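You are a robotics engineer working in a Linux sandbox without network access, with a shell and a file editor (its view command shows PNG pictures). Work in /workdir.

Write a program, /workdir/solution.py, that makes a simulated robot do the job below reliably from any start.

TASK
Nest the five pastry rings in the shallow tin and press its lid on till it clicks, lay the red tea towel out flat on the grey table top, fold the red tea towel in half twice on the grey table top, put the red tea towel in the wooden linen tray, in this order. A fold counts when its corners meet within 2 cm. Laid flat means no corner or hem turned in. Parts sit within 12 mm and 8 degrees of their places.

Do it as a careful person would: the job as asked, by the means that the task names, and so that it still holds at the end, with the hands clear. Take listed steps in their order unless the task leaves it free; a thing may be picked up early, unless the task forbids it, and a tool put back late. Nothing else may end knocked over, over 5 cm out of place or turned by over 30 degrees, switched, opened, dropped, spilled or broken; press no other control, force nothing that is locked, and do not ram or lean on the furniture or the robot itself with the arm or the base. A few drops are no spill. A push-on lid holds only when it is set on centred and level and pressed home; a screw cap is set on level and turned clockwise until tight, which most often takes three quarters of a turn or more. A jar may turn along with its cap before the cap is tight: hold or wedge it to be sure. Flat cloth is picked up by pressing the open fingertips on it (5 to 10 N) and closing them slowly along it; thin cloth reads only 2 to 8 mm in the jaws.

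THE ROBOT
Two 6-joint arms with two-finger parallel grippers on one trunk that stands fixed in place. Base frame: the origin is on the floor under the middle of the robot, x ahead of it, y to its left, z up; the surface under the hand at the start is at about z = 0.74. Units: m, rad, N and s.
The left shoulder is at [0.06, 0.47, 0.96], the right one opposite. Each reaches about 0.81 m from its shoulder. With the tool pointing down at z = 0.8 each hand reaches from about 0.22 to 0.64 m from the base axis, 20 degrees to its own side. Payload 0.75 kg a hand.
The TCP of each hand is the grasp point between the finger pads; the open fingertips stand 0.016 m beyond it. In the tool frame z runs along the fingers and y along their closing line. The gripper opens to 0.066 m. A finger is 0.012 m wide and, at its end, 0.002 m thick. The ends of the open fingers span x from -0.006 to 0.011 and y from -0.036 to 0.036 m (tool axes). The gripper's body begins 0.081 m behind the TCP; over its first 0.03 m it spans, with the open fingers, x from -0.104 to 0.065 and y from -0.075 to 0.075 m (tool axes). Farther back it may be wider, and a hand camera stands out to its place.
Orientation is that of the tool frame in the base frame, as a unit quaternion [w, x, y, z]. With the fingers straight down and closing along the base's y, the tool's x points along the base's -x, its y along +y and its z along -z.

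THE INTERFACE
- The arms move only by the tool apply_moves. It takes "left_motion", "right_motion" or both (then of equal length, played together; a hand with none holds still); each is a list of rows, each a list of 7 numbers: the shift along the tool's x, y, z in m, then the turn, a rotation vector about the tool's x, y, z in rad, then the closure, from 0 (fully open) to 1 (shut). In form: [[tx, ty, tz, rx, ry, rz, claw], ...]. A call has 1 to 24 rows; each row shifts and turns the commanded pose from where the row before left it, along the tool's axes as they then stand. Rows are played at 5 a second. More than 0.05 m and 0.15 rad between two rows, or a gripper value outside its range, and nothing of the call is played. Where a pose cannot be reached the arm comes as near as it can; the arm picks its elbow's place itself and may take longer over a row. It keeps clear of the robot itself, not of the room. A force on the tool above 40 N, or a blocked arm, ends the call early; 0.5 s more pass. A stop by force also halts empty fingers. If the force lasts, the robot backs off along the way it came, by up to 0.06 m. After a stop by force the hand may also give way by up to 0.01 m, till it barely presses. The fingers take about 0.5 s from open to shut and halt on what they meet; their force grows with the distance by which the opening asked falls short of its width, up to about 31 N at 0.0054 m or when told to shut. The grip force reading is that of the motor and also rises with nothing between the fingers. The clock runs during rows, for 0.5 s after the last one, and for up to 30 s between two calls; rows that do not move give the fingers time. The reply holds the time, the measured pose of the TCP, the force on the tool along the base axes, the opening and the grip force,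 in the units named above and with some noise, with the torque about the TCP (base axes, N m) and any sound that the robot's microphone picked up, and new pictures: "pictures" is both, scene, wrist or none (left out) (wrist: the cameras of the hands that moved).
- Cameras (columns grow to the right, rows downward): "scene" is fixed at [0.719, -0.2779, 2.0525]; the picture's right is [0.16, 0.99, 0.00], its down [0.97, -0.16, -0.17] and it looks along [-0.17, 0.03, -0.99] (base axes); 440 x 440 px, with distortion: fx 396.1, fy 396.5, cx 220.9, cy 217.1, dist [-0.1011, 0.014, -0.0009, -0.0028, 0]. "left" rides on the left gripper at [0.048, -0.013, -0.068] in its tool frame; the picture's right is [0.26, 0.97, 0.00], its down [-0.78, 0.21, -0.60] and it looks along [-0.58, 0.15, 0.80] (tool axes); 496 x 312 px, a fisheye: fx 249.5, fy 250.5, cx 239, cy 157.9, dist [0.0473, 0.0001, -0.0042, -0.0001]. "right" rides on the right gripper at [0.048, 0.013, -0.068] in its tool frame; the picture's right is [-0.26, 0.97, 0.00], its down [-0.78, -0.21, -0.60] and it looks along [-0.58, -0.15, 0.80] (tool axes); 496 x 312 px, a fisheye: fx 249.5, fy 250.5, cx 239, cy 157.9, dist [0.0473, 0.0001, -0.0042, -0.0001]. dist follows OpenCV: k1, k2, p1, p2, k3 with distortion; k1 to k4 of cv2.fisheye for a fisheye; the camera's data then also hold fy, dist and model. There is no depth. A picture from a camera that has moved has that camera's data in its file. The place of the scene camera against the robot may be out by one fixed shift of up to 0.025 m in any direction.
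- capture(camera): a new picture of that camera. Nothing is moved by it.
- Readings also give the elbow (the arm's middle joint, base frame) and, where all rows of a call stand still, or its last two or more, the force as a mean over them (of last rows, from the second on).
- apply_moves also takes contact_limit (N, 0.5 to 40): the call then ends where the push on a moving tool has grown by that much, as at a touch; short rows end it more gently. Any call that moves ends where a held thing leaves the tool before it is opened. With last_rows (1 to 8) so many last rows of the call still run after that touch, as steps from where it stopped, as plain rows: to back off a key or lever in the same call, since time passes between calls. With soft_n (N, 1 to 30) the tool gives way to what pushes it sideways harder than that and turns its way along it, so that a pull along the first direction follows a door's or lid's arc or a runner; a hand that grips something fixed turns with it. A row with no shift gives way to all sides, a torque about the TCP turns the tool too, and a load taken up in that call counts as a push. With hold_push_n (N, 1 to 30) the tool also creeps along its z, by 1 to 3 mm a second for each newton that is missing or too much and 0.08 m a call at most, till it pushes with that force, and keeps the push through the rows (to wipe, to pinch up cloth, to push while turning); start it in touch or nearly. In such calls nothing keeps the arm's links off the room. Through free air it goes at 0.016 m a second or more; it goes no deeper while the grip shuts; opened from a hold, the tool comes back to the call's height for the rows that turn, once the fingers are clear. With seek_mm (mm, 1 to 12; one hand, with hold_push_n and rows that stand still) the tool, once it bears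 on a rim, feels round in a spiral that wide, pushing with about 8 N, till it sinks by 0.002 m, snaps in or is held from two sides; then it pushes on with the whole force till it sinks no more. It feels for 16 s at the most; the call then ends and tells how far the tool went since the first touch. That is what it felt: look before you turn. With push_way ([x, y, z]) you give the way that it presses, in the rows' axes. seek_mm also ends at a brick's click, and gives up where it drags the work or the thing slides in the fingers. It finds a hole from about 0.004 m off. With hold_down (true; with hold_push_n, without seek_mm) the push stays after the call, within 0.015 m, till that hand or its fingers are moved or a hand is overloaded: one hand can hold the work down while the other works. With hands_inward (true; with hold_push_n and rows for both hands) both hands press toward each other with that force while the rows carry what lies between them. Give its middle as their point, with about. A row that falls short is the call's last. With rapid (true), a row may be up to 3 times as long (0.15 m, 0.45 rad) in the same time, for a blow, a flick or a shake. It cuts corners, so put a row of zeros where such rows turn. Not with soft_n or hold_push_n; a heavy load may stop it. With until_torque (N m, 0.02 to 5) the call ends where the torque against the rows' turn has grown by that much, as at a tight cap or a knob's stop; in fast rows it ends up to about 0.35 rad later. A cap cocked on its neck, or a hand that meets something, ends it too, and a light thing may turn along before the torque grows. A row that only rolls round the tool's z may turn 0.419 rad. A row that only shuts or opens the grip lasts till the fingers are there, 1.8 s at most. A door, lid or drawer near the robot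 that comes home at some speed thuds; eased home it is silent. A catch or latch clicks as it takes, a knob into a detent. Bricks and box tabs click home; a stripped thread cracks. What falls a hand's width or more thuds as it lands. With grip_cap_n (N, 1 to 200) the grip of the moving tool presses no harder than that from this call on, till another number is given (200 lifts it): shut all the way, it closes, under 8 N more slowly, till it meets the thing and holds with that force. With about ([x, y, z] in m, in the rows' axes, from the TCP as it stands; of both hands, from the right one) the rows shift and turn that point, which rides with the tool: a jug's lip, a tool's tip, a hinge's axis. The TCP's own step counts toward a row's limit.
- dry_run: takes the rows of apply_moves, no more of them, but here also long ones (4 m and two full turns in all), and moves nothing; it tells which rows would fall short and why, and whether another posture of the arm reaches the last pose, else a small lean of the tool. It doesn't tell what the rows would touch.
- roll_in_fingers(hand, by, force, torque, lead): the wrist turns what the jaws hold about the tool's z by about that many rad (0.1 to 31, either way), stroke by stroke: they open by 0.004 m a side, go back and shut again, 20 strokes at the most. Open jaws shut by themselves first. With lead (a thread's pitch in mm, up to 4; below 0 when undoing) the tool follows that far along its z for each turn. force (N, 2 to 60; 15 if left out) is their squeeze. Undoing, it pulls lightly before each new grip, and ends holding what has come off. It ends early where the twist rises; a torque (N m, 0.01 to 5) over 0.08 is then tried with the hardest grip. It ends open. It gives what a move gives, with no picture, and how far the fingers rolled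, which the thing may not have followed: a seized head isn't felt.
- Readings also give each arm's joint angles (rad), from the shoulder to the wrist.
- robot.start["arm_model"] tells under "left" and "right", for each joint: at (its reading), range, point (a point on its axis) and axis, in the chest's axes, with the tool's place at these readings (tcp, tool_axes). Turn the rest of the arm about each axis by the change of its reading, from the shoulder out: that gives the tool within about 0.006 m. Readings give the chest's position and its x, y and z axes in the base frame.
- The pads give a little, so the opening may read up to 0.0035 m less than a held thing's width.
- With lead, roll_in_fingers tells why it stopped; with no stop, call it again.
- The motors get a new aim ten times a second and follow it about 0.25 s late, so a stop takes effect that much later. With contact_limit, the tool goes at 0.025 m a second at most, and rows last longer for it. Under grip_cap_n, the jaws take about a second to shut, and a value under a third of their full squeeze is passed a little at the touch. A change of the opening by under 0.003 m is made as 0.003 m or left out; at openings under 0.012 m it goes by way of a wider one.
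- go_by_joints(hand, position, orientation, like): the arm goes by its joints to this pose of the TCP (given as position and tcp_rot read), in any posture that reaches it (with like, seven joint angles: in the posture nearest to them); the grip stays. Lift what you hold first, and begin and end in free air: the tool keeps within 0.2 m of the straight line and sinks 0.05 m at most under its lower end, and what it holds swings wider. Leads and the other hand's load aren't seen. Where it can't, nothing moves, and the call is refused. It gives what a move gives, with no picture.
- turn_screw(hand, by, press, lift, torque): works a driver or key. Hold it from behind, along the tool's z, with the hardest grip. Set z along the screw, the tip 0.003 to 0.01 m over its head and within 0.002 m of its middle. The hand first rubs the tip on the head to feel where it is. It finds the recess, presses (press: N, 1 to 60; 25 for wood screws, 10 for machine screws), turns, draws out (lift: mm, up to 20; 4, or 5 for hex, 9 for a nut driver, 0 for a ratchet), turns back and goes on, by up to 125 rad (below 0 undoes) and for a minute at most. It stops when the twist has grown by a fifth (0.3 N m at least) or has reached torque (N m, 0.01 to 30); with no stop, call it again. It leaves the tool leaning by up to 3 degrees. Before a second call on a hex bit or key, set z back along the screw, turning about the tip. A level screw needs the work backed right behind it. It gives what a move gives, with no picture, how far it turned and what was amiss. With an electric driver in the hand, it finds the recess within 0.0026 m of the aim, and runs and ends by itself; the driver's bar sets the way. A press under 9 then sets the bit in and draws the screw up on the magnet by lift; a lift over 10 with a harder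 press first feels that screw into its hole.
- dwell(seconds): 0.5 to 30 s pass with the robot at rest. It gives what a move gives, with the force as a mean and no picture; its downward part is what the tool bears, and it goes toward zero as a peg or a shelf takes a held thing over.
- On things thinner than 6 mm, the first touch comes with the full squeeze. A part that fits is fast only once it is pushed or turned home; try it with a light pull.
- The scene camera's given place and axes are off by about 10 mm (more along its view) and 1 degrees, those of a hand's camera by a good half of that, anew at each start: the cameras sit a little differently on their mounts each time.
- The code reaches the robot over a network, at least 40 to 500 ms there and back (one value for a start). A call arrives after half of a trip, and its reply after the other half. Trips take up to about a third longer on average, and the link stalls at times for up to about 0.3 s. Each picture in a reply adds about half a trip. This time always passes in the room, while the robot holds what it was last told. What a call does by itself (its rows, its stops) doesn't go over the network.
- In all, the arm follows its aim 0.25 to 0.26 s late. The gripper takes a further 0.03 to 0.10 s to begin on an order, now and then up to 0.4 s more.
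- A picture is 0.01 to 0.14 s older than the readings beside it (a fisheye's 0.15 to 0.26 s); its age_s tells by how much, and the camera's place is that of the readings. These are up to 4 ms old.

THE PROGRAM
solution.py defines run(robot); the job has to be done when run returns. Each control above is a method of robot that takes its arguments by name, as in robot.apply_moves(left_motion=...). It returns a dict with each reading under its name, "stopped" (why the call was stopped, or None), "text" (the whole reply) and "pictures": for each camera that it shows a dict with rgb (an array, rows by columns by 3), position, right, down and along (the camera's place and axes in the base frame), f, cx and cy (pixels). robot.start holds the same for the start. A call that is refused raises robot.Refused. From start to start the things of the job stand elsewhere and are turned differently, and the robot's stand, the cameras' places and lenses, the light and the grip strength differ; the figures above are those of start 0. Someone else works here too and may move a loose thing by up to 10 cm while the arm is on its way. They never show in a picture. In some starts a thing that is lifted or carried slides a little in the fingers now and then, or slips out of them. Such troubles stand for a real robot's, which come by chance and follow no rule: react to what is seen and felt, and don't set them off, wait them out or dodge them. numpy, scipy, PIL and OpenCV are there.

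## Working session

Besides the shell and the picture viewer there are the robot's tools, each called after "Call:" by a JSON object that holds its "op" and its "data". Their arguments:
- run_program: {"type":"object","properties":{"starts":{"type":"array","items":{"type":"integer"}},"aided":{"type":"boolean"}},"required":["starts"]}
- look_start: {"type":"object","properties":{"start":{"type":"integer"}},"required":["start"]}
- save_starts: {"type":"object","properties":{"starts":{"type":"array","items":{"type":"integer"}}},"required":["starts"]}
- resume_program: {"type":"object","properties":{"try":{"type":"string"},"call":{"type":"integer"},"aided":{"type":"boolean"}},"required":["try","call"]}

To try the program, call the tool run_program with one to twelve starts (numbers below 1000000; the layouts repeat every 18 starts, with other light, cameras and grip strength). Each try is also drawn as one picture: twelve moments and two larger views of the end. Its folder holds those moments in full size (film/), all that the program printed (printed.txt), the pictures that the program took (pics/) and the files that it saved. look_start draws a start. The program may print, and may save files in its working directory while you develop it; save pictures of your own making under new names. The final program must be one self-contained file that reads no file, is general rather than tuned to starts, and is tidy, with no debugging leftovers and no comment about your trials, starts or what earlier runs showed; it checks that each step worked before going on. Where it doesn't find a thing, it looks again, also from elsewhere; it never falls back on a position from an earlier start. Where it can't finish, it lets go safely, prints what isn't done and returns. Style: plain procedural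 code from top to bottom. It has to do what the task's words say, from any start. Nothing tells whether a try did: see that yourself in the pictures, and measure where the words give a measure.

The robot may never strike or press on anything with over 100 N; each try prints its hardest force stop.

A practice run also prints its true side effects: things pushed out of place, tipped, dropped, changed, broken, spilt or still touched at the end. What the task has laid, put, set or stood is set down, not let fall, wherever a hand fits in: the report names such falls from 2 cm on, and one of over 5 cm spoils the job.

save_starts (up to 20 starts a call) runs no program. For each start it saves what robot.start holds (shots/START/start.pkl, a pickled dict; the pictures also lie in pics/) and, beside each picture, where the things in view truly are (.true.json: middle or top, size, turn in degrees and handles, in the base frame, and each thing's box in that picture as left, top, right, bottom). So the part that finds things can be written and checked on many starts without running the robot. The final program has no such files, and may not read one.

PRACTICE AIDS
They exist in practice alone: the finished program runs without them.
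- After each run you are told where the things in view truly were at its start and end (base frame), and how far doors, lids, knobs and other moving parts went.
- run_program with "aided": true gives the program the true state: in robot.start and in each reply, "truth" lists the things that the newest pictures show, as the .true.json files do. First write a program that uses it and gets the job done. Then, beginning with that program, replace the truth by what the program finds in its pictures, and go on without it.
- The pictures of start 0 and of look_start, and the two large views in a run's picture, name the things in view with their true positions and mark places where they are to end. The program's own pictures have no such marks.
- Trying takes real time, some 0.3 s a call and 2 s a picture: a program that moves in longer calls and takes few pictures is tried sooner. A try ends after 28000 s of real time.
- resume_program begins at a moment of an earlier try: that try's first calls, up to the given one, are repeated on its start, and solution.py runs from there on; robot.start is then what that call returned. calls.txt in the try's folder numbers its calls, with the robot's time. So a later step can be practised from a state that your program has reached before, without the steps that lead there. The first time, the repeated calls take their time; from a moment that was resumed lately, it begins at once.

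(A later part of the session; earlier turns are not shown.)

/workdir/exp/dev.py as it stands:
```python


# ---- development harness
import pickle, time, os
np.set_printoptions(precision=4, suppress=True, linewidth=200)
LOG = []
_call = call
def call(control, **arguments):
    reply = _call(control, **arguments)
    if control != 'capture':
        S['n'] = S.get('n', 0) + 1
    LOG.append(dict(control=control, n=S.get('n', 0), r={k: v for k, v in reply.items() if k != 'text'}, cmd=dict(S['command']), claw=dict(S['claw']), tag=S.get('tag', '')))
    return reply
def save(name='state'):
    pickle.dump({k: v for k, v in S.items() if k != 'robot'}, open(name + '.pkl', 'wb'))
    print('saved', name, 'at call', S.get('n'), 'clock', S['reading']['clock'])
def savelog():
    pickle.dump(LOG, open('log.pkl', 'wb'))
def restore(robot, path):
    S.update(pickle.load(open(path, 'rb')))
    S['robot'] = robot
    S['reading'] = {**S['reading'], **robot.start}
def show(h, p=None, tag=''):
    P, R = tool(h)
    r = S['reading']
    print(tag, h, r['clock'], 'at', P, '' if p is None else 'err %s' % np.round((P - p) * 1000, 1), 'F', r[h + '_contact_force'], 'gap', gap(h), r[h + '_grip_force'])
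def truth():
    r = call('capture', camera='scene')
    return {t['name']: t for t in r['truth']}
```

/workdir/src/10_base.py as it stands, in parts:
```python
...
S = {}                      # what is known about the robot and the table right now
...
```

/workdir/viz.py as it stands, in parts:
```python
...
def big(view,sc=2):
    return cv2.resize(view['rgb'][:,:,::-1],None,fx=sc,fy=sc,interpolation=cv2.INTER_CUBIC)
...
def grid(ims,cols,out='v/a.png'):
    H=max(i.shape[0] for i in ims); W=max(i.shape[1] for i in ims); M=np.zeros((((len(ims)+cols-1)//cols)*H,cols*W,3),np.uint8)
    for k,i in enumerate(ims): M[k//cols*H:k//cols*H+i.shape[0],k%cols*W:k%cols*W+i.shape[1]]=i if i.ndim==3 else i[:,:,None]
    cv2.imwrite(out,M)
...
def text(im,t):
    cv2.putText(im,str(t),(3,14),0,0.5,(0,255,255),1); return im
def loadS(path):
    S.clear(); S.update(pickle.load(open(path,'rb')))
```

View /workdir/v/a.png

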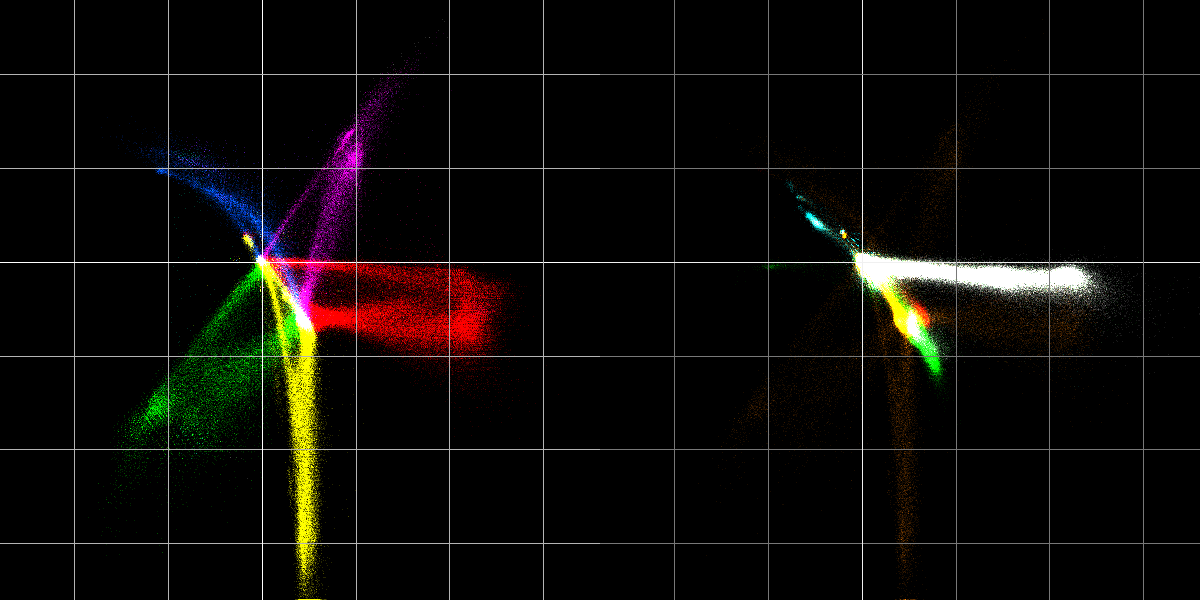

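```bash
cd /workdir && ls -R src exp && cat build.sh && cat src/10_base.py src/20_motion.py
```

```text
exp:
base0.py
base1.py
dev.py
e1.py
e2.py
e3.py
e4.py

src:
10_base.py
20_motion.py
30_camera.py
40_calib.py
#!/bin/bash
# build.sh [exp main]  -> solution.py
cd /workdir
if [ -n "$1" ]; then cat $(ls src/[0-8]*.py) exp/dev.py "$@" > solution.py; else cat src/*.py > solution.py; fi
cat $(ls src/[0-8]*.py) exp/dev.py > lib.py
python3 -m py_compile solution.py
"""Nest the pastry rings in the tin, press its lid on, then spread, fold and put away the tea towel."""
import cv2
import numpy as np
from scipy import ndimage, sparse
from scipy.linalg import block_diag
from scipy.optimize import least_squares
from scipy.sparse.csgraph import connected_components
from scipy.spatial.transform import Rotation

HANDS = ('left', 'right')
SIDE = {'left': 1.0, 'right': -1.0}
UP = np.array([0.0, 0.0, 1.0])
JAW = 0.066                 # widest opening
TIP = 0.016                 # fingertips beyond the TCP
UPPER_ARM = np.array([0.05955, 0.0, 0.3])
FOREARM = 0.3
WRIST = 0.1998
JOINT_LOW = np.array([-2.9, -1.7, 0.25, -2.9, 0.25, -2.9])
JOINT_HIGH = np.array([2.9, 1.195, 3.0, 2.9, 2.15, 2.9])
MID_POSTURE = np.array([0.7, 0.4, 1.4, 0.0, 1.4, 0.7])

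S = {}                      # what is known about the robot and the table right now


class Trouble(Exception):
    """A step could not be done."""


# ---------------------------------------------------------------- geometry

def unit(v):
    v = np.asarray(v, float)
    return v / np.maximum(np.linalg.norm(v, axis=-1, keepdims=True), 1e-12)


def norm(v):
    return np.linalg.norm(v, axis=-1)


def rot(v):
    return cv2.Rodrigues(np.asarray(v, float))[0]


def rotvec(R):
    return Rotation.from_matrix(R).as_rotvec()


def rot_z(a):
    c, s = np.cos(a), np.sin(a)
    return np.array([[c, -s, 0], [s, c, 0], [0, 0, 1.0]])


def rot_y(a):
    c, s = np.cos(a), np.sin(a)
    return np.array([[c, 0, s], [0, 1.0, 0], [-s, 0, c]])


def swing(a, b):
    """The smallest turn that takes direction a to direction b."""
    axis = np.cross(a, b)
    return rot(unit(axis) * np.arctan2(norm(axis), np.dot(a, b)))


def degrees_between(a, b):
    return np.degrees(np.arccos(np.clip(unit(a) @ unit(b), -1, 1)))


def heading(v):
    return np.degrees(np.arctan2(v[1], v[0]))


def level(degrees):
    """The level direction with this heading."""
    return np.array([np.cos(np.radians(degrees)), np.sin(np.radians(degrees)), 0.0])


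def at_height(p, z):
    return np.array([p[0], p[1], z])


def hand_axes(yaw=0.0, tilt=0.0, roll=0.0):
    """Fingers down and camera facing heading yaw; tilt swings the fingertips forward (degrees)."""
    return rot_z(np.radians(yaw)) @ rot_y(-np.radians(tilt)) @ rot([np.radians(roll), 0, 0]) @ np.diag([-1.0, 1.0, -1.0])


# ---------------------------------------------------------------- arm model

def shoulder(h):
    return np.array([0.06, 0.47 * SIDE[h], 0.96])


def forward(h, q):
    """Tool pose of the ideal arm at joint angles q."""
    s = -SIDE[h]
    upper = rot_z(s * q[0]) @ rot_y(q[1])
    fore = upper @ rot_y(q[2])
    R = fore @ rot_z(s * q[3]) @ rot_y(q[4]) @ rot_z(s * q[5])
    return shoulder(h) + upper @ UPPER_ARM + FOREARM * fore[:, 2] + WRIST * R[:, 2], R


def inverse(h, p, R):
    """Joint angles of the ideal arm, elbow up; the arm is stretched toward a pose that is too far."""
    s = -SIDE[h]
    w = p - WRIST * R[:, 2] - shoulder(h)
    turn = np.arctan2(w[1], w[0])
    length, crook = norm(UPPER_ARM), np.arctan2(UPPER_ARM[0], UPPER_ARM[2])
    bend = np.arccos(np.clip((w @ w - length ** 2 - FOREARM ** 2) / (2 * length * FOREARM), -1, 1))
    lean = np.arctan2(np.hypot(w[0], w[1]), w[2]) - np.arctan2(FOREARM * np.sin(bend), length + FOREARM * np.cos(bend))
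    M = (rot_z(turn) @ rot_y(lean + bend)).T @ R
    return np.array([s * turn, lean - crook, bend + crook, s * np.arctan2(M[1, 2], M[0, 2]),
                     np.arccos(np.clip(M[2, 2], -1, 1)), s * np.arctan2(M[2, 1], -M[2, 0])])


def true_tool(h, q, errors):
    """Tool pose at read joint angles q. errors: joint zeros, camera mount, arm base, joint gains (6 each)."""
    p, R = forward(h, q + errors[:6] + errors[18:24] * (q - MID_POSTURE))
    B = rot(errors[15:18])
    return shoulder(h) + errors[12:15] + B @ (p - shoulder(h)), B @ R


def true_camera(h, q, errors):
    p, R = true_tool(h, q, errors)
    place, axes = S['mount'][h]
    return p + R @ (place + errors[6:9]), R @ rot(errors[9:12]) @ axes


def joints_for(h, p, R):
    """The joint readings at which the tool truly has this pose."""
    e = S['errors'][h]
    B = rot(e[15:18])
    q = inverse(h, shoulder(h) + B.T @ (p - shoulder(h) - e[12:15]), B.T @ R)
    return (q - e[:6] + e[18:24] * MID_POSTURE) / (1 + e[18:24])


def slack(h, p, R):
    """How far the joints stay from their ends at this pose (rad); below 0 it is out of reach."""
    q = joints_for(h, p, R)
    return min(np.min(q - JOINT_LOW), np.min(JOINT_HIGH - q))


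def read_pose(h):
    w, x, y, z = S['reading'][h + '_tcp_rot']
    return np.array(S['reading'][h + '_position'], float), Rotation.from_quat([x, y, z, w]).as_matrix()


def read_joints(h):
    return inverse(h, *read_pose(h))


def tool(h):
    """Where the tool truly is."""
    return true_tool(h, read_joints(h), S['errors'][h])


def gap(h):
    return S['reading'][h + '_finger_gap']


# ---------------------------------------------------------------- moving

def call(control, **arguments):
    reply = getattr(S['robot'], control)(**arguments)
    S['reading'] = {**S['reading'], **reply}
    return reply


def play(paths, claws=None, pictures=None, **options):
    """Send the hands through lists of commanded poses, one pose a row. Returns the last reply."""
    count = len(next(iter(paths.values())))
    for first in range(0, count, 24):
        motions = {}
        for h, poses in paths.items():
            rows = []
            for k in range(first, min(first + 24, count)):
                (p0, R0), (p, R) = S['command'][h], poses[k]
                if claws and h in claws:
                    S['claw'][h] = float(np.clip(claws[h][k], 0, 1))
                rows.append([float(v) for v in (*(R0.T @ (p - p0)), *rotvec(R0.T @ R), S['claw'][h])])
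                S['command'][h] = (p, R)
            motions[h + '_motion'] = rows
        if pictures and first + 24 >= count:
            options['pictures'] = pictures
        reply = call('apply_moves', **motions, **options)
        if reply['stopped']:
            print('stopped:', reply['stopped'])
            for h in paths:
                S['command'][h] = read_pose(h)
            break
    return reply


def between(a, b, t):
    return a[0] + t * (b[0] - a[0]), a[1] @ rot(t * rotvec(a[1].T @ b[1]))


def eased(routes, speed, spin=0.6):
    """Rows along routes of commanded poses, with a soft start and end so that the arm does not overshoot."""
    cost = np.max([[max(norm(b[0] - a[0]) / speed, norm(rotvec(a[1].T @ b[1])) / spin, 1e-6)
                    for a, b in zip(route, route[1:])] for route in routes.values()], axis=0)
    marks = np.r_[0, np.cumsum(cost)] / 0.2
    for count in range(1, 400):
        k = np.arange(count)
        pace = np.minimum(1.0, np.minimum((k + 1) / 2.5, ((count - k) / 4.0) ** 1.5))
        if pace.sum() >= marks[-1]:
            break
    places = np.interp(np.cumsum(pace) / pace.sum() * marks[-1], marks, np.arange(len(marks)))
    index = np.minimum(places.astype(int), len(cost) - 1)
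    return {h: [between(route[i], route[i + 1], t - i) for i, t in zip(index, places)] for h, route in routes.items()}


def friction_lead(h, q, ways):
    """How far the command must lie beyond q for the joints to get there, moving these ways (-1 to 1)."""
    load = 1.0 + 2.6 * np.sin(q[1]) + 1.0 * np.sin(q[1] + q[2])
    rising = np.array([-0.006, -0.008 * load, -0.008, -0.006, -0.007, -0.006])
    sinking = np.array([0.006, 0.007, 0.012, 0.006, 0.007, 0.006])
    share = (np.clip(ways, -1, 1) + 1) / 2
    learned = S['lead'][h]
    return (1 - share) * (rising + learned[0]) + share * (sinking + learned[1])


def travel(ways, speed=0.22, claws=None, rest=0, **options):
    """Take the hands through lists of true poses (of equal length)."""
    routes, ends = {}, {}
    for h, poses in ways.items():
        before, last = read_joints(h), tool(h)
        routes[h] = [S['command'][h]]
        for pose in poses:
            q = joints_for(h, *pose)
            share = min(1.0, 0.03 / max(norm(pose[0] - last[0]), 0.2 * norm(rotvec(last[1].T @ pose[1])), 1e-6))
            near = before if share == 1.0 else joints_for(h, *between(pose, last, share))
            way = np.clip((q - near) / 0.002, -1, 1)
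            routes[h].append(forward(h, q + friction_lead(h, q, way)))
            before, last = q, pose
        ends[h] = (q, way)
    paths = {h: path + path[-1:] * rest for h, path in eased(routes, speed).items()}
    count = len(next(iter(paths.values())))
    reply = play(paths, {h: [c] * count for h, c in (claws or {}).items()}, **options)
    S['last aim'] = ends
    return reply


def move(h, p, R, claw=None, **options):
    return travel({h: [(np.asarray(p, float), R)]}, claws=None if claw is None else {h: claw}, **options)


def claw_for(width):
    return 1 - min(width, JAW) / JAW


def jaws(widths, rows=3, **options):
    """Open or shut the fingers gradually while the hands stay."""
    claws = {h: list(np.linspace(S['claw'][h], claw_for(w), rows + 1)[1:]) + [claw_for(w)] for h, w in widths.items()}
    return play({h: [S['command'][h]] * (rows + 1) for h in widths}, claws, **options)


def begin(robot):
    S.update(robot=robot, reading=dict(robot.start))
    S['command'] = {h: read_pose(h) for h in HANDS}
    S['claw'] = {h: claw_for(gap(h)) for h in HANDS}
    S['errors'] = {h: np.zeros(24) for h in HANDS}
    S['lead'] = {h: np.zeros((2, 6)) for h in HANDS}
```

```bash
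cd /workdir && cat src/30_camera.py src/40_calib.py exp/dev.py exp/e4.py viz.py
```

```text
# ---------------------------------------------------------------- hand cameras

def camera_axes(picture):
    return Rotation.from_matrix(np.array([picture['right'], picture['down'], picture['along']], float).T).as_matrix()


def bearings(view, uv):
    """Directions, in the camera's axes, of pixels of a fisheye picture."""
    k = view['dist']
    x, y = (uv[..., 0] - view['cx']) / view['f'], (uv[..., 1] - view['cy']) / view['fy']
    r = np.maximum(np.hypot(x, y), 1e-9)
    angle = r
    for _ in range(5):
        a = angle * angle
        angle = r / (1 + a * (k[0] + a * (k[1] + a * (k[2] + a * k[3]))))
    return np.stack([np.sin(angle) * x / r, np.sin(angle) * y / r, np.cos(angle)], -1)


def project(view, points):
    """Pixels of points given in the base frame."""
    k = view['dist']
    c = (points - view['place']) @ view['axes']
    r = np.maximum(np.hypot(c[..., 0], c[..., 1]), 1e-9)
    angle = np.minimum(np.arctan2(r, c[..., 2]), 1.6)
    a = angle * angle
    scale = angle * (1 + a * (k[0] + a * (k[1] + a * (k[2] + a * k[3])))) / r
    return np.stack([view['f'] * scale * c[..., 0] + view['cx'], view['fy'] * scale * c[..., 1] + view['cy']], -1)


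def on_plane(view, uv, z):
    """Where the rays of these pixels meet the level plane at height z."""
    d = bearings(view, np.asarray(uv, float)) @ view['axes'].T
    return view['place'] + d * ((z - view['place'][2]) / np.minimum(d[..., 2], -1e-3))[..., None]


def sample(image, uv, outside=0):
    """Values of an image at pixels, interpolated."""
    flat = np.asarray(uv, np.float32).reshape(-1, 2)
    padded = np.resize(flat, ((len(flat) + 511) // 512, 512, 2))
    values = cv2.remap(image, padded, None, cv2.INTER_LINEAR, borderValue=(outside,) * 3)
    return values.reshape(-1, *image.shape[2:])[:len(flat)].reshape(uv.shape[:-1] + image.shape[2:])


def place_view(view):
    """Put a picture where its camera truly was."""
    h = view['hand']
    place, axes = S['mount'][h]
    R = camera_axes(view) @ axes.T
    view['q'] = inverse(h, view['position'] - R @ place, R)
    view['place'], view['axes'] = true_camera(h, view['q'], S['errors'][h])
    view['tool'] = true_tool(h, view['q'], S['errors'][h])
    return view


def raw_view(h, reply):
    if h not in reply.get('pictures', {}):
        reply = call('capture', camera=h)
    return dict(reply['pictures'][h], hand=h, read=read_pose(h), gap=gap(h))


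# ---------------------------------------------------------------- finding the arms' errors

SURVEY = {   # x, y, z, yaw, tilt, roll: varied views of the table in front of each arm
    'left': [(0.30, 0.36, 1.08, -15, 20, -30), (0.25, 0.26, 1.06, -60, 30, 10), (0.28, 0.14, 0.97, -65, 30, 30),
             (0.33, 0.13, 0.96, -60, 20, -15), (0.40, 0.12, 0.98, -80, -25, 10), (0.49, 0.12, 1.06, -35, 15, -5),
             (0.45, 0.13, 1.06, 40, -30, -25), (0.30, 0.13, 0.99, 35, -10, -30), (0.28, 0.14, 0.94, -5, 25, 30),
             (0.30, 0.20, 1.02, 0, -20, 0), (0.42, 0.24, 0.99, -10, -25, 0)],
    'right': [(0.26, -0.48, 1.10, 10, 10, 30), (0.27, -0.38, 1.10, 85, 0, -30), (0.47, -0.39, 1.03, 55, 30, -30),
              (0.52, -0.24, 1.06, 55, -5, -20), (0.49, -0.22, 0.95, 85, -35, -30), (0.39, -0.18, 1.01, 65, 5, 25),
              (0.26, -0.22, 0.93, 50, 15, -30), (0.32, -0.20, 1.01, -45, -15, 30), (0.28, -0.37, 0.94, 25, 25, 25),
              (0.34, -0.42, 1.08, 0, -20, 0), (0.38, -0.20, 1.04, 0, -20, 0)]}
ERROR_SPREAD = np.r_[[0.03] * 6, [0.006] * 3, [0.01] * 3, [0.002] * 3, [0.003] * 3, [0.004] * 6]


def feature_tracks(views):
    """Features seen in three or more pictures: picture, point, bearing and size of each sighting."""
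    sift = cv2.SIFT_create(contrastThreshold=0.02)
    found = []
    for view in views:
        grey = cv2.normalize(view['rgb'][:, :, 1], None, 0, 230, cv2.NORM_MINMAX)
        free = cv2.erode(1 - S['fingers'][view['hand']], np.ones((11, 11), np.uint8))
        points, codes = sift.detectAndCompute(grey, free)
        if codes is None:
            points, codes = [], np.zeros((0, 128), np.float32)
        uv = np.array([p.pt for p in points]).reshape(-1, 2) - 0.25
        found.append((bearings(view, uv), np.array([p.size for p in points]),
                      np.sqrt(codes / codes.sum(1, keepdims=True))))
    first = np.cumsum([0] + [len(f[0]) for f in found])
    links = [np.zeros((0, 2), int)]
    for i, (rays_a, _, codes_a) in enumerate(found):
        for j, (rays_b, _, codes_b) in enumerate(found[:i]):
            if min(len(rays_a), len(rays_b)) < 12:
                continue
            distance = np.sqrt(np.maximum(2 - 2 * codes_a @ codes_b.T, 0))
            a, b = np.arange(len(rays_a)), distance.argmin(1)
            best = np.partition(distance, 1, axis=1)
            across = unit(np.cross(rays_a @ views[i]['axes'].T, views[j]['place'] - views[i]['place']))
            good = ((best[:, 0] < 0.78 * best[:, 1]) & (distance.argmin(0)[b] == a)
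                    & (np.abs((across * (rays_b[b] @ views[j]['axes'].T)).sum(1)) < 0.22))
            a, b = a[good], b[good]
            if len(a) < 12:
                continue
            _, fits = cv2.findEssentialMat(rays_a[a, :2] / rays_a[a, 2:], rays_b[b, :2] / rays_b[b, 2:],
                                           np.eye(3), cv2.RANSAC, 0.999, 0.005)
            if fits is not None and fits.sum() >= 12:
                links.append(np.c_[first[i] + a, first[j] + b][fits.ravel() > 0])
    links = np.concatenate(links)
    graph = sparse.coo_matrix((np.ones(len(links)), tuple(links.T)), shape=(first[-1], first[-1]))
    count, point = connected_components(graph, directed=False)
    picture = np.repeat(np.arange(len(views)), np.diff(first))
    pair = point * len(views) + picture
    keep = np.bincount(pair)[pair] == 1
    keep &= np.bincount(point[keep], minlength=count)[point] >= 3
    return (picture[keep], np.unique(point[keep], return_inverse=True)[1],
            np.concatenate([f[0] for f in found])[keep], np.concatenate([f[1] for f in found])[keep])


def summed(index, values, count):
    total = np.zeros((count,) + values.shape[1:])
    np.add.at(total, index, values)
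    return total


def adjust(views, picture, point, ray, size):
    """Bundle adjustment of both arms' errors, a little play in each picture, and the features' places."""
    n, m = len(views), point.max() + 1
    spread = np.r_[ERROR_SPREAD, ERROR_SPREAD, np.tile([0.0006] * 3 + [0.002] * 3, n)]
    x = np.zeros(len(spread))
    slope = np.c_[np.zeros((6 * n, 48)), np.eye(6 * n)]
    X = None
    for scale in (30, 20, 20, 10, 10, 5, 5, 3, 2, 1.5, 1, 1, 0.7, 0.7):
        places, axes = np.zeros((n, 3)), np.zeros((n, 3, 3))
        for i, view in enumerate(views):
            first = 24 * HANDS.index(view['hand'])
            errors, give = x[first:first + 24], x[48 + 6 * i:54 + 6 * i]
            p, R = true_camera(view['hand'], view['q'], errors)
            places[i], axes[i] = p + give[:3], rot(give[3:]) @ R
            for k in range(24 if scale in (30, 5) else 0):
                p1, R1 = true_camera(view['hand'], view['q'], errors + 1e-4 * np.eye(24)[k])
                slope[6 * i:6 * i + 6, first + k] = np.r_[p1 - p, rotvec(R1 @ R.T)] / 1e-4
        seen = np.einsum('nij,nj->ni', axes[picture], ray)
        if X is None:
            M = np.eye(3) - seen[:, :, None] * seen[:, None]
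            X = np.linalg.solve(summed(point, M, m) + 1e-9 * np.eye(3),
                                summed(point, M @ places[picture][:, :, None], m))[:, :, 0]
        reach = X[point] - places[picture]
        u = unit(reach)
        miss = u - seen
        pixels = norm(miss) * views[0]['f']
        weight = (views[0]['f'] / (0.3 + 0.03 * size + 0.3 * scale)) ** 2 / (1 + (pixels / scale) ** 2)
        weight = (weight * (pixels < 4 * scale))[:, None, None]
        by_point = (np.eye(3) - u[:, :, None] * u[:, None]) / norm(reach)[:, None, None]
        by_camera = np.concatenate([-by_point, np.cross(np.eye(3), seen[:, None])], 2)
        point_t, camera_t = weight * by_point, weight * by_camera.transpose(0, 2, 1)
        point_inverse = np.linalg.inv(summed(point, point_t @ by_point, m) + 10 * np.eye(3))
        point_pull = summed(point, point_t @ miss[:, :, None], m).ravel()
        coupling = np.zeros((n, 6, m, 3))
        coupling[picture, :, point] = camera_t @ by_point
        reduced = np.einsum('amj,mjk->amk', coupling.reshape(6 * n, m, 3), point_inverse).reshape(6 * n, -1)
        coupling = coupling.reshape(6 * n, -1)
        H = block_diag(*summed(picture, camera_t @ by_camera, n)) - reduced @ coupling.T
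        g = summed(picture, camera_t @ miss[:, :, None], n).ravel() - reduced @ point_pull
        step = -np.linalg.solve(slope.T @ H @ slope + np.diag(spread ** -2.0), slope.T @ g + x / spread ** 2)
        x += step
        X -= (point_inverse @ (point_pull + coupling.T @ (slope @ step)).reshape(m, 3, 1))[:, :, 0]
    return x, X, pixels


def calibrate(views):
    """Work out from the survey's pictures where the tools and cameras truly are. True if they agree."""
    S['mount'], S['fingers'] = {}, {}
    for h in HANDS:
        own = [v for v in views if v['hand'] == h]
        S['mount'][h] = (np.mean([v['read'][1].T @ (v['position'] - v['read'][0]) for v in own], 0),
                         Rotation.from_matrix([v['read'][1].T @ camera_axes(v) for v in own]).mean().as_matrix())
        brightest = np.percentile([v['rgb'].max(2) for v in own], 85, axis=0)
        S['fingers'][h] = (brightest < 0.4 * np.percentile(brightest, 85)).astype(np.uint8)
    picture, point, ray, size = feature_tracks([place_view(v) for v in views])
    if len(picture) < 300:
        return False
    x, _, pixels = adjust(views, picture, point, ray, size)
    S['errors'] = {'left': x[:24], 'right': x[24:48]}
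    for view in views:
        place_view(view)
    well_tied = np.bincount(picture[pixels < 1.5], minlength=len(views)) > 20
    return all(sum(ok for ok, v in zip(well_tied, views) if v['hand'] == h) >= 6 for h in HANDS)


def survey():
    """Look at the table from many poses with both hands, and calibrate on these pictures."""
    views = []
    for lift in (0.0, 0.03):
        for k in range(len(SURVEY['left'])):
            poses = {h: [(np.array(SURVEY[h][k][:3]) + lift * UP, hand_axes(*SURVEY[h][k][3:]))] for h in HANDS}
            reply = travel(poses, claws={h: 0.0 for h in HANDS}, rest=2, pictures='wrist')
            views += [raw_view(h, reply) for h in HANDS]
        if calibrate(views):
            return views
    raise Trouble('the hand cameras could not be calibrated')


# ---- development harness
import pickle, time, os
np.set_printoptions(precision=4, suppress=True, linewidth=200)
LOG = []
_call = call
def call(control, **arguments):
    reply = _call(control, **arguments)
    if control != 'capture':
        S['n'] = S.get('n', 0) + 1
    LOG.append(dict(control=control, n=S.get('n', 0), r={k: v for k, v in reply.items() if k != 'text'}, cmd=dict(S['command']), claw=dict(S['claw']), tag=S.get('tag', '')))
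    return reply
def save(name='state'):
    pickle.dump({k: v for k, v in S.items() if k != 'robot'}, open(name + '.pkl', 'wb'))
    print('saved', name, 'at call', S.get('n'), 'clock', S['reading']['clock'])
def savelog():
    pickle.dump(LOG, open('log.pkl', 'wb'))
def restore(robot, path):
    S.update(pickle.load(open(path, 'rb')))
    S['robot'] = robot
    S['reading'] = {**S['reading'], **robot.start}
def show(h, p=None, tag=''):
    P, R = tool(h)
    r = S['reading']
    print(tag, h, r['clock'], 'at', P, '' if p is None else 'err %s' % np.round((P - p) * 1000, 1), 'F', r[h + '_contact_force'], 'gap', gap(h), r[h + '_grip_force'])
def truth():
    r = call('capture', camera='scene')
    return {t['name']: t for t in r['truth']}
def run(robot):
    begin(robot)
    T = {t['name']: t for t in robot.start['truth']}
    t = time.time()
    S['views'] = survey()
    print('survey', time.time() - t, S['errors'])
    save('cal')
    move('right', [0.3, -0.4, 1.05], hand_axes())
    h = 'left'
    S['close'] = []
    for name, zs in (('shallow tin', 0.79), ('red pastry ring', 0.81), ('purple pastry ring', 0.81), ('deep tin lid', 0.835)):
        c = np.array(T[name]['centre'])
        az = heading(c - shoulder(h))
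        far = norm((c - shoulder(h))[:2]) > 0.58
        for dx, dz, tilt in ((0, 0.06, 15), (0, 0, 15), (-0.04, 0, 35)) if far else ((0, 0.06, 0), (0.01, 0, -10), (-0.02, 0, 35)):
            p = at_height(c, zs + dz) + dx * level(az)
            S['tag'] = name
            reply = move(h, p, hand_axes(az, tilt), rest=1, pictures='wrist')
            show(h, p, name)
            S['close'].append((name, place_view(raw_view(h, reply))))
        move(h, p + 0.06 * UP, hand_axes(az, tilt))
    S['tag'] = 'small'
    rng = np.random.default_rng(0)
    for c in ([0.3, 0.3, 0.85], [0.4, 0.2, 0.85], [0.5, 0.12, 0.85]):
        move(h, c, hand_axes(-40, 0))
        for k in range(8):
            p = c + rng.normal(size=3) * (0.012 if k < 4 else 0.003)
            move(h, p, hand_axes(-40, 0), speed=0.08)
            show(h, p)
    S['T'] = T
    save(); savelog()
from lib import *
def big(view,sc=2):
    return cv2.resize(view['rgb'][:,:,::-1],None,fx=sc,fy=sc,interpolation=cv2.INTER_CUBIC)
def circ(c,r,axis=(0,0,1),n=64):
    a=np.linspace(0,2*np.pi,n); M=swing(UP,unit(axis)) if unit(axis)[2]>-0.99 else np.eye(3)
    return np.array(c)+np.stack([r*np.cos(a),r*np.sin(a),0*a],-1)@M.T
def line(im,uv,col,sc=2,closed=False):
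    cv2.polylines(im,[np.round(((uv+0.5)*sc-0.5)*16).astype(np.int32)],closed,col,1,cv2.LINE_AA,4)
def dots(im,uv,col,sc=2,r=1):
    for p in np.reshape(uv,(-1,2)): cv2.circle(im,tuple(np.round((p+0.5)*sc-0.5).astype(int).tolist()),r,col,-1)
def grid(ims,cols,out='v/a.png'):
    H=max(i.shape[0] for i in ims); W=max(i.shape[1] for i in ims); M=np.zeros((((len(ims)+cols-1)//cols)*H,cols*W,3),np.uint8)
    for k,i in enumerate(ims): M[k//cols*H:k//cols*H+i.shape[0],k%cols*W:k%cols*W+i.shape[1]]=i if i.ndim==3 else i[:,:,None]
    cv2.imwrite(out,M)
def crop(im,uv,half,sc=2):
    c=(np.array(uv)*sc).astype(int); p=cv2.copyMakeBorder(im,half,half,half,half,0); c=np.clip(c,0,[im.shape[1],im.shape[0]])
    return p[c[1]:c[1]+2*half,c[0]:c[0]+2*half]
def text(im,t):
    cv2.putText(im,str(t),(3,14),0,0.5,(0,255,255),1); return im
def loadS(path):
    S.clear(); S.update(pickle.load(open(path,'rb')))
```

```bash
cd /workdir && cat > t20.py <<'E'
from viz import *
loadS('runs/007_start7/state.pkl')
ims=[text(big(v,1),n) for n,v in S['close']]
grid(ims,3)
for n,t in S['T'].items(): print(n,{k:v for k,v in t.items() if k not in('name','box')})
E
python3 t20.py
```

```text
shallow tin {'centre': [0.401, 0.094, 0.759], 'size': [0.07, 0.07, 0.014], 'yaw': -3.0, 'tilt': 0, 'foot_top_z': [0.752, 0.766]}
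purple pastry ring {'centre': [0.465, 0.269, 0.767], 'size': [0.024, 0.024, 0.03], 'yaw': 14.0, 'tilt': 0, 'foot_top_z': [0.752, 0.782]}
blue pastry ring {'centre': [0.29, 0.167, 0.767], 'size': [0.032, 0.032, 0.03], 'yaw': -96.0, 'tilt': 0, 'foot_top_z': [0.752, 0.782]}
green pastry ring {'centre': [0.25, 0.262, 0.767], 'size': [0.04, 0.04, 0.03], 'yaw': -18.0, 'tilt': 0, 'foot_top_z': [0.752, 0.782]}
yellow pastry ring {'centre': [0.323, 0.269, 0.767], 'size': [0.048, 0.048, 0.03], 'yaw': -131.0, 'tilt': 0, 'foot_top_z': [0.752, 0.782]}
red pastry ring {'centre': [0.487, 0.156, 0.767], 'size': [0.056, 0.056, 0.03], 'yaw': 73.0, 'tilt': 0, 'foot_top_z': [0.752, 0.782]}
deep tin lid {'centre': [0.595, 0.187, 0.775], 'size': [0.068, 0.068, 0.054], 'yaw': 37.0, 'tilt': 0, 'foot_top_z': [0.748, 0.802]}
red tea towel {'centre': [0.437, -0.121, 0.757], 'corners': [[0.315, -0.047, 0.77], [0.35, -0.241, 0.741], [0.578, -0.209, 0.755], [0.561, -0.054, 0.741]], 'top_z': 0.796, 'own_corners': [[0.315, -0.047, 0.77], [0.35, -0.241, 0.741], [0.578, -0.209, 0.755], [0.561, -0.054, 0.741]], 'lies_open': 0.25}
grey table top {'top': [0.598, -0.123, 0.74], 'size': [1.18, 0.78], 'yaw': -90.0}
linen tray {'top': [0.422, -0.475, 0.746], 'size': [0.248, 0.328], 'yaw': -81.0}
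pastry board {'centre': [0.378, 0.187, 0.746], 'size': [0.19, 0.27, 0.012], 'yaw': -90.0, 'tilt': 0, 'foot_top_z': [0.74, 0.752]}
wooden coaster {'centre': [0.614, 0.172, 0.744], 'size': [0.09, 0.09, 0.008], 'yaw': -68.0, 'tilt': 0, 'foot_top_z': [0.74, 0.748]}
wooden linen tray {'centre': [0.422, -0.475, 0.757], 'size': [0.26, 0.34, 0.035], 'yaw': -81.0, 'tilt': 0, 'foot_top_z': [0.74, 0.775]}
blue washing tub {'centre': [0.632, 0.391, 0.772], 'size': [0.164, 0.244, 0.065], 'yaw': -90.0, 'tilt': 0, 'foot_top_z': [0.74, 0.805]}
```

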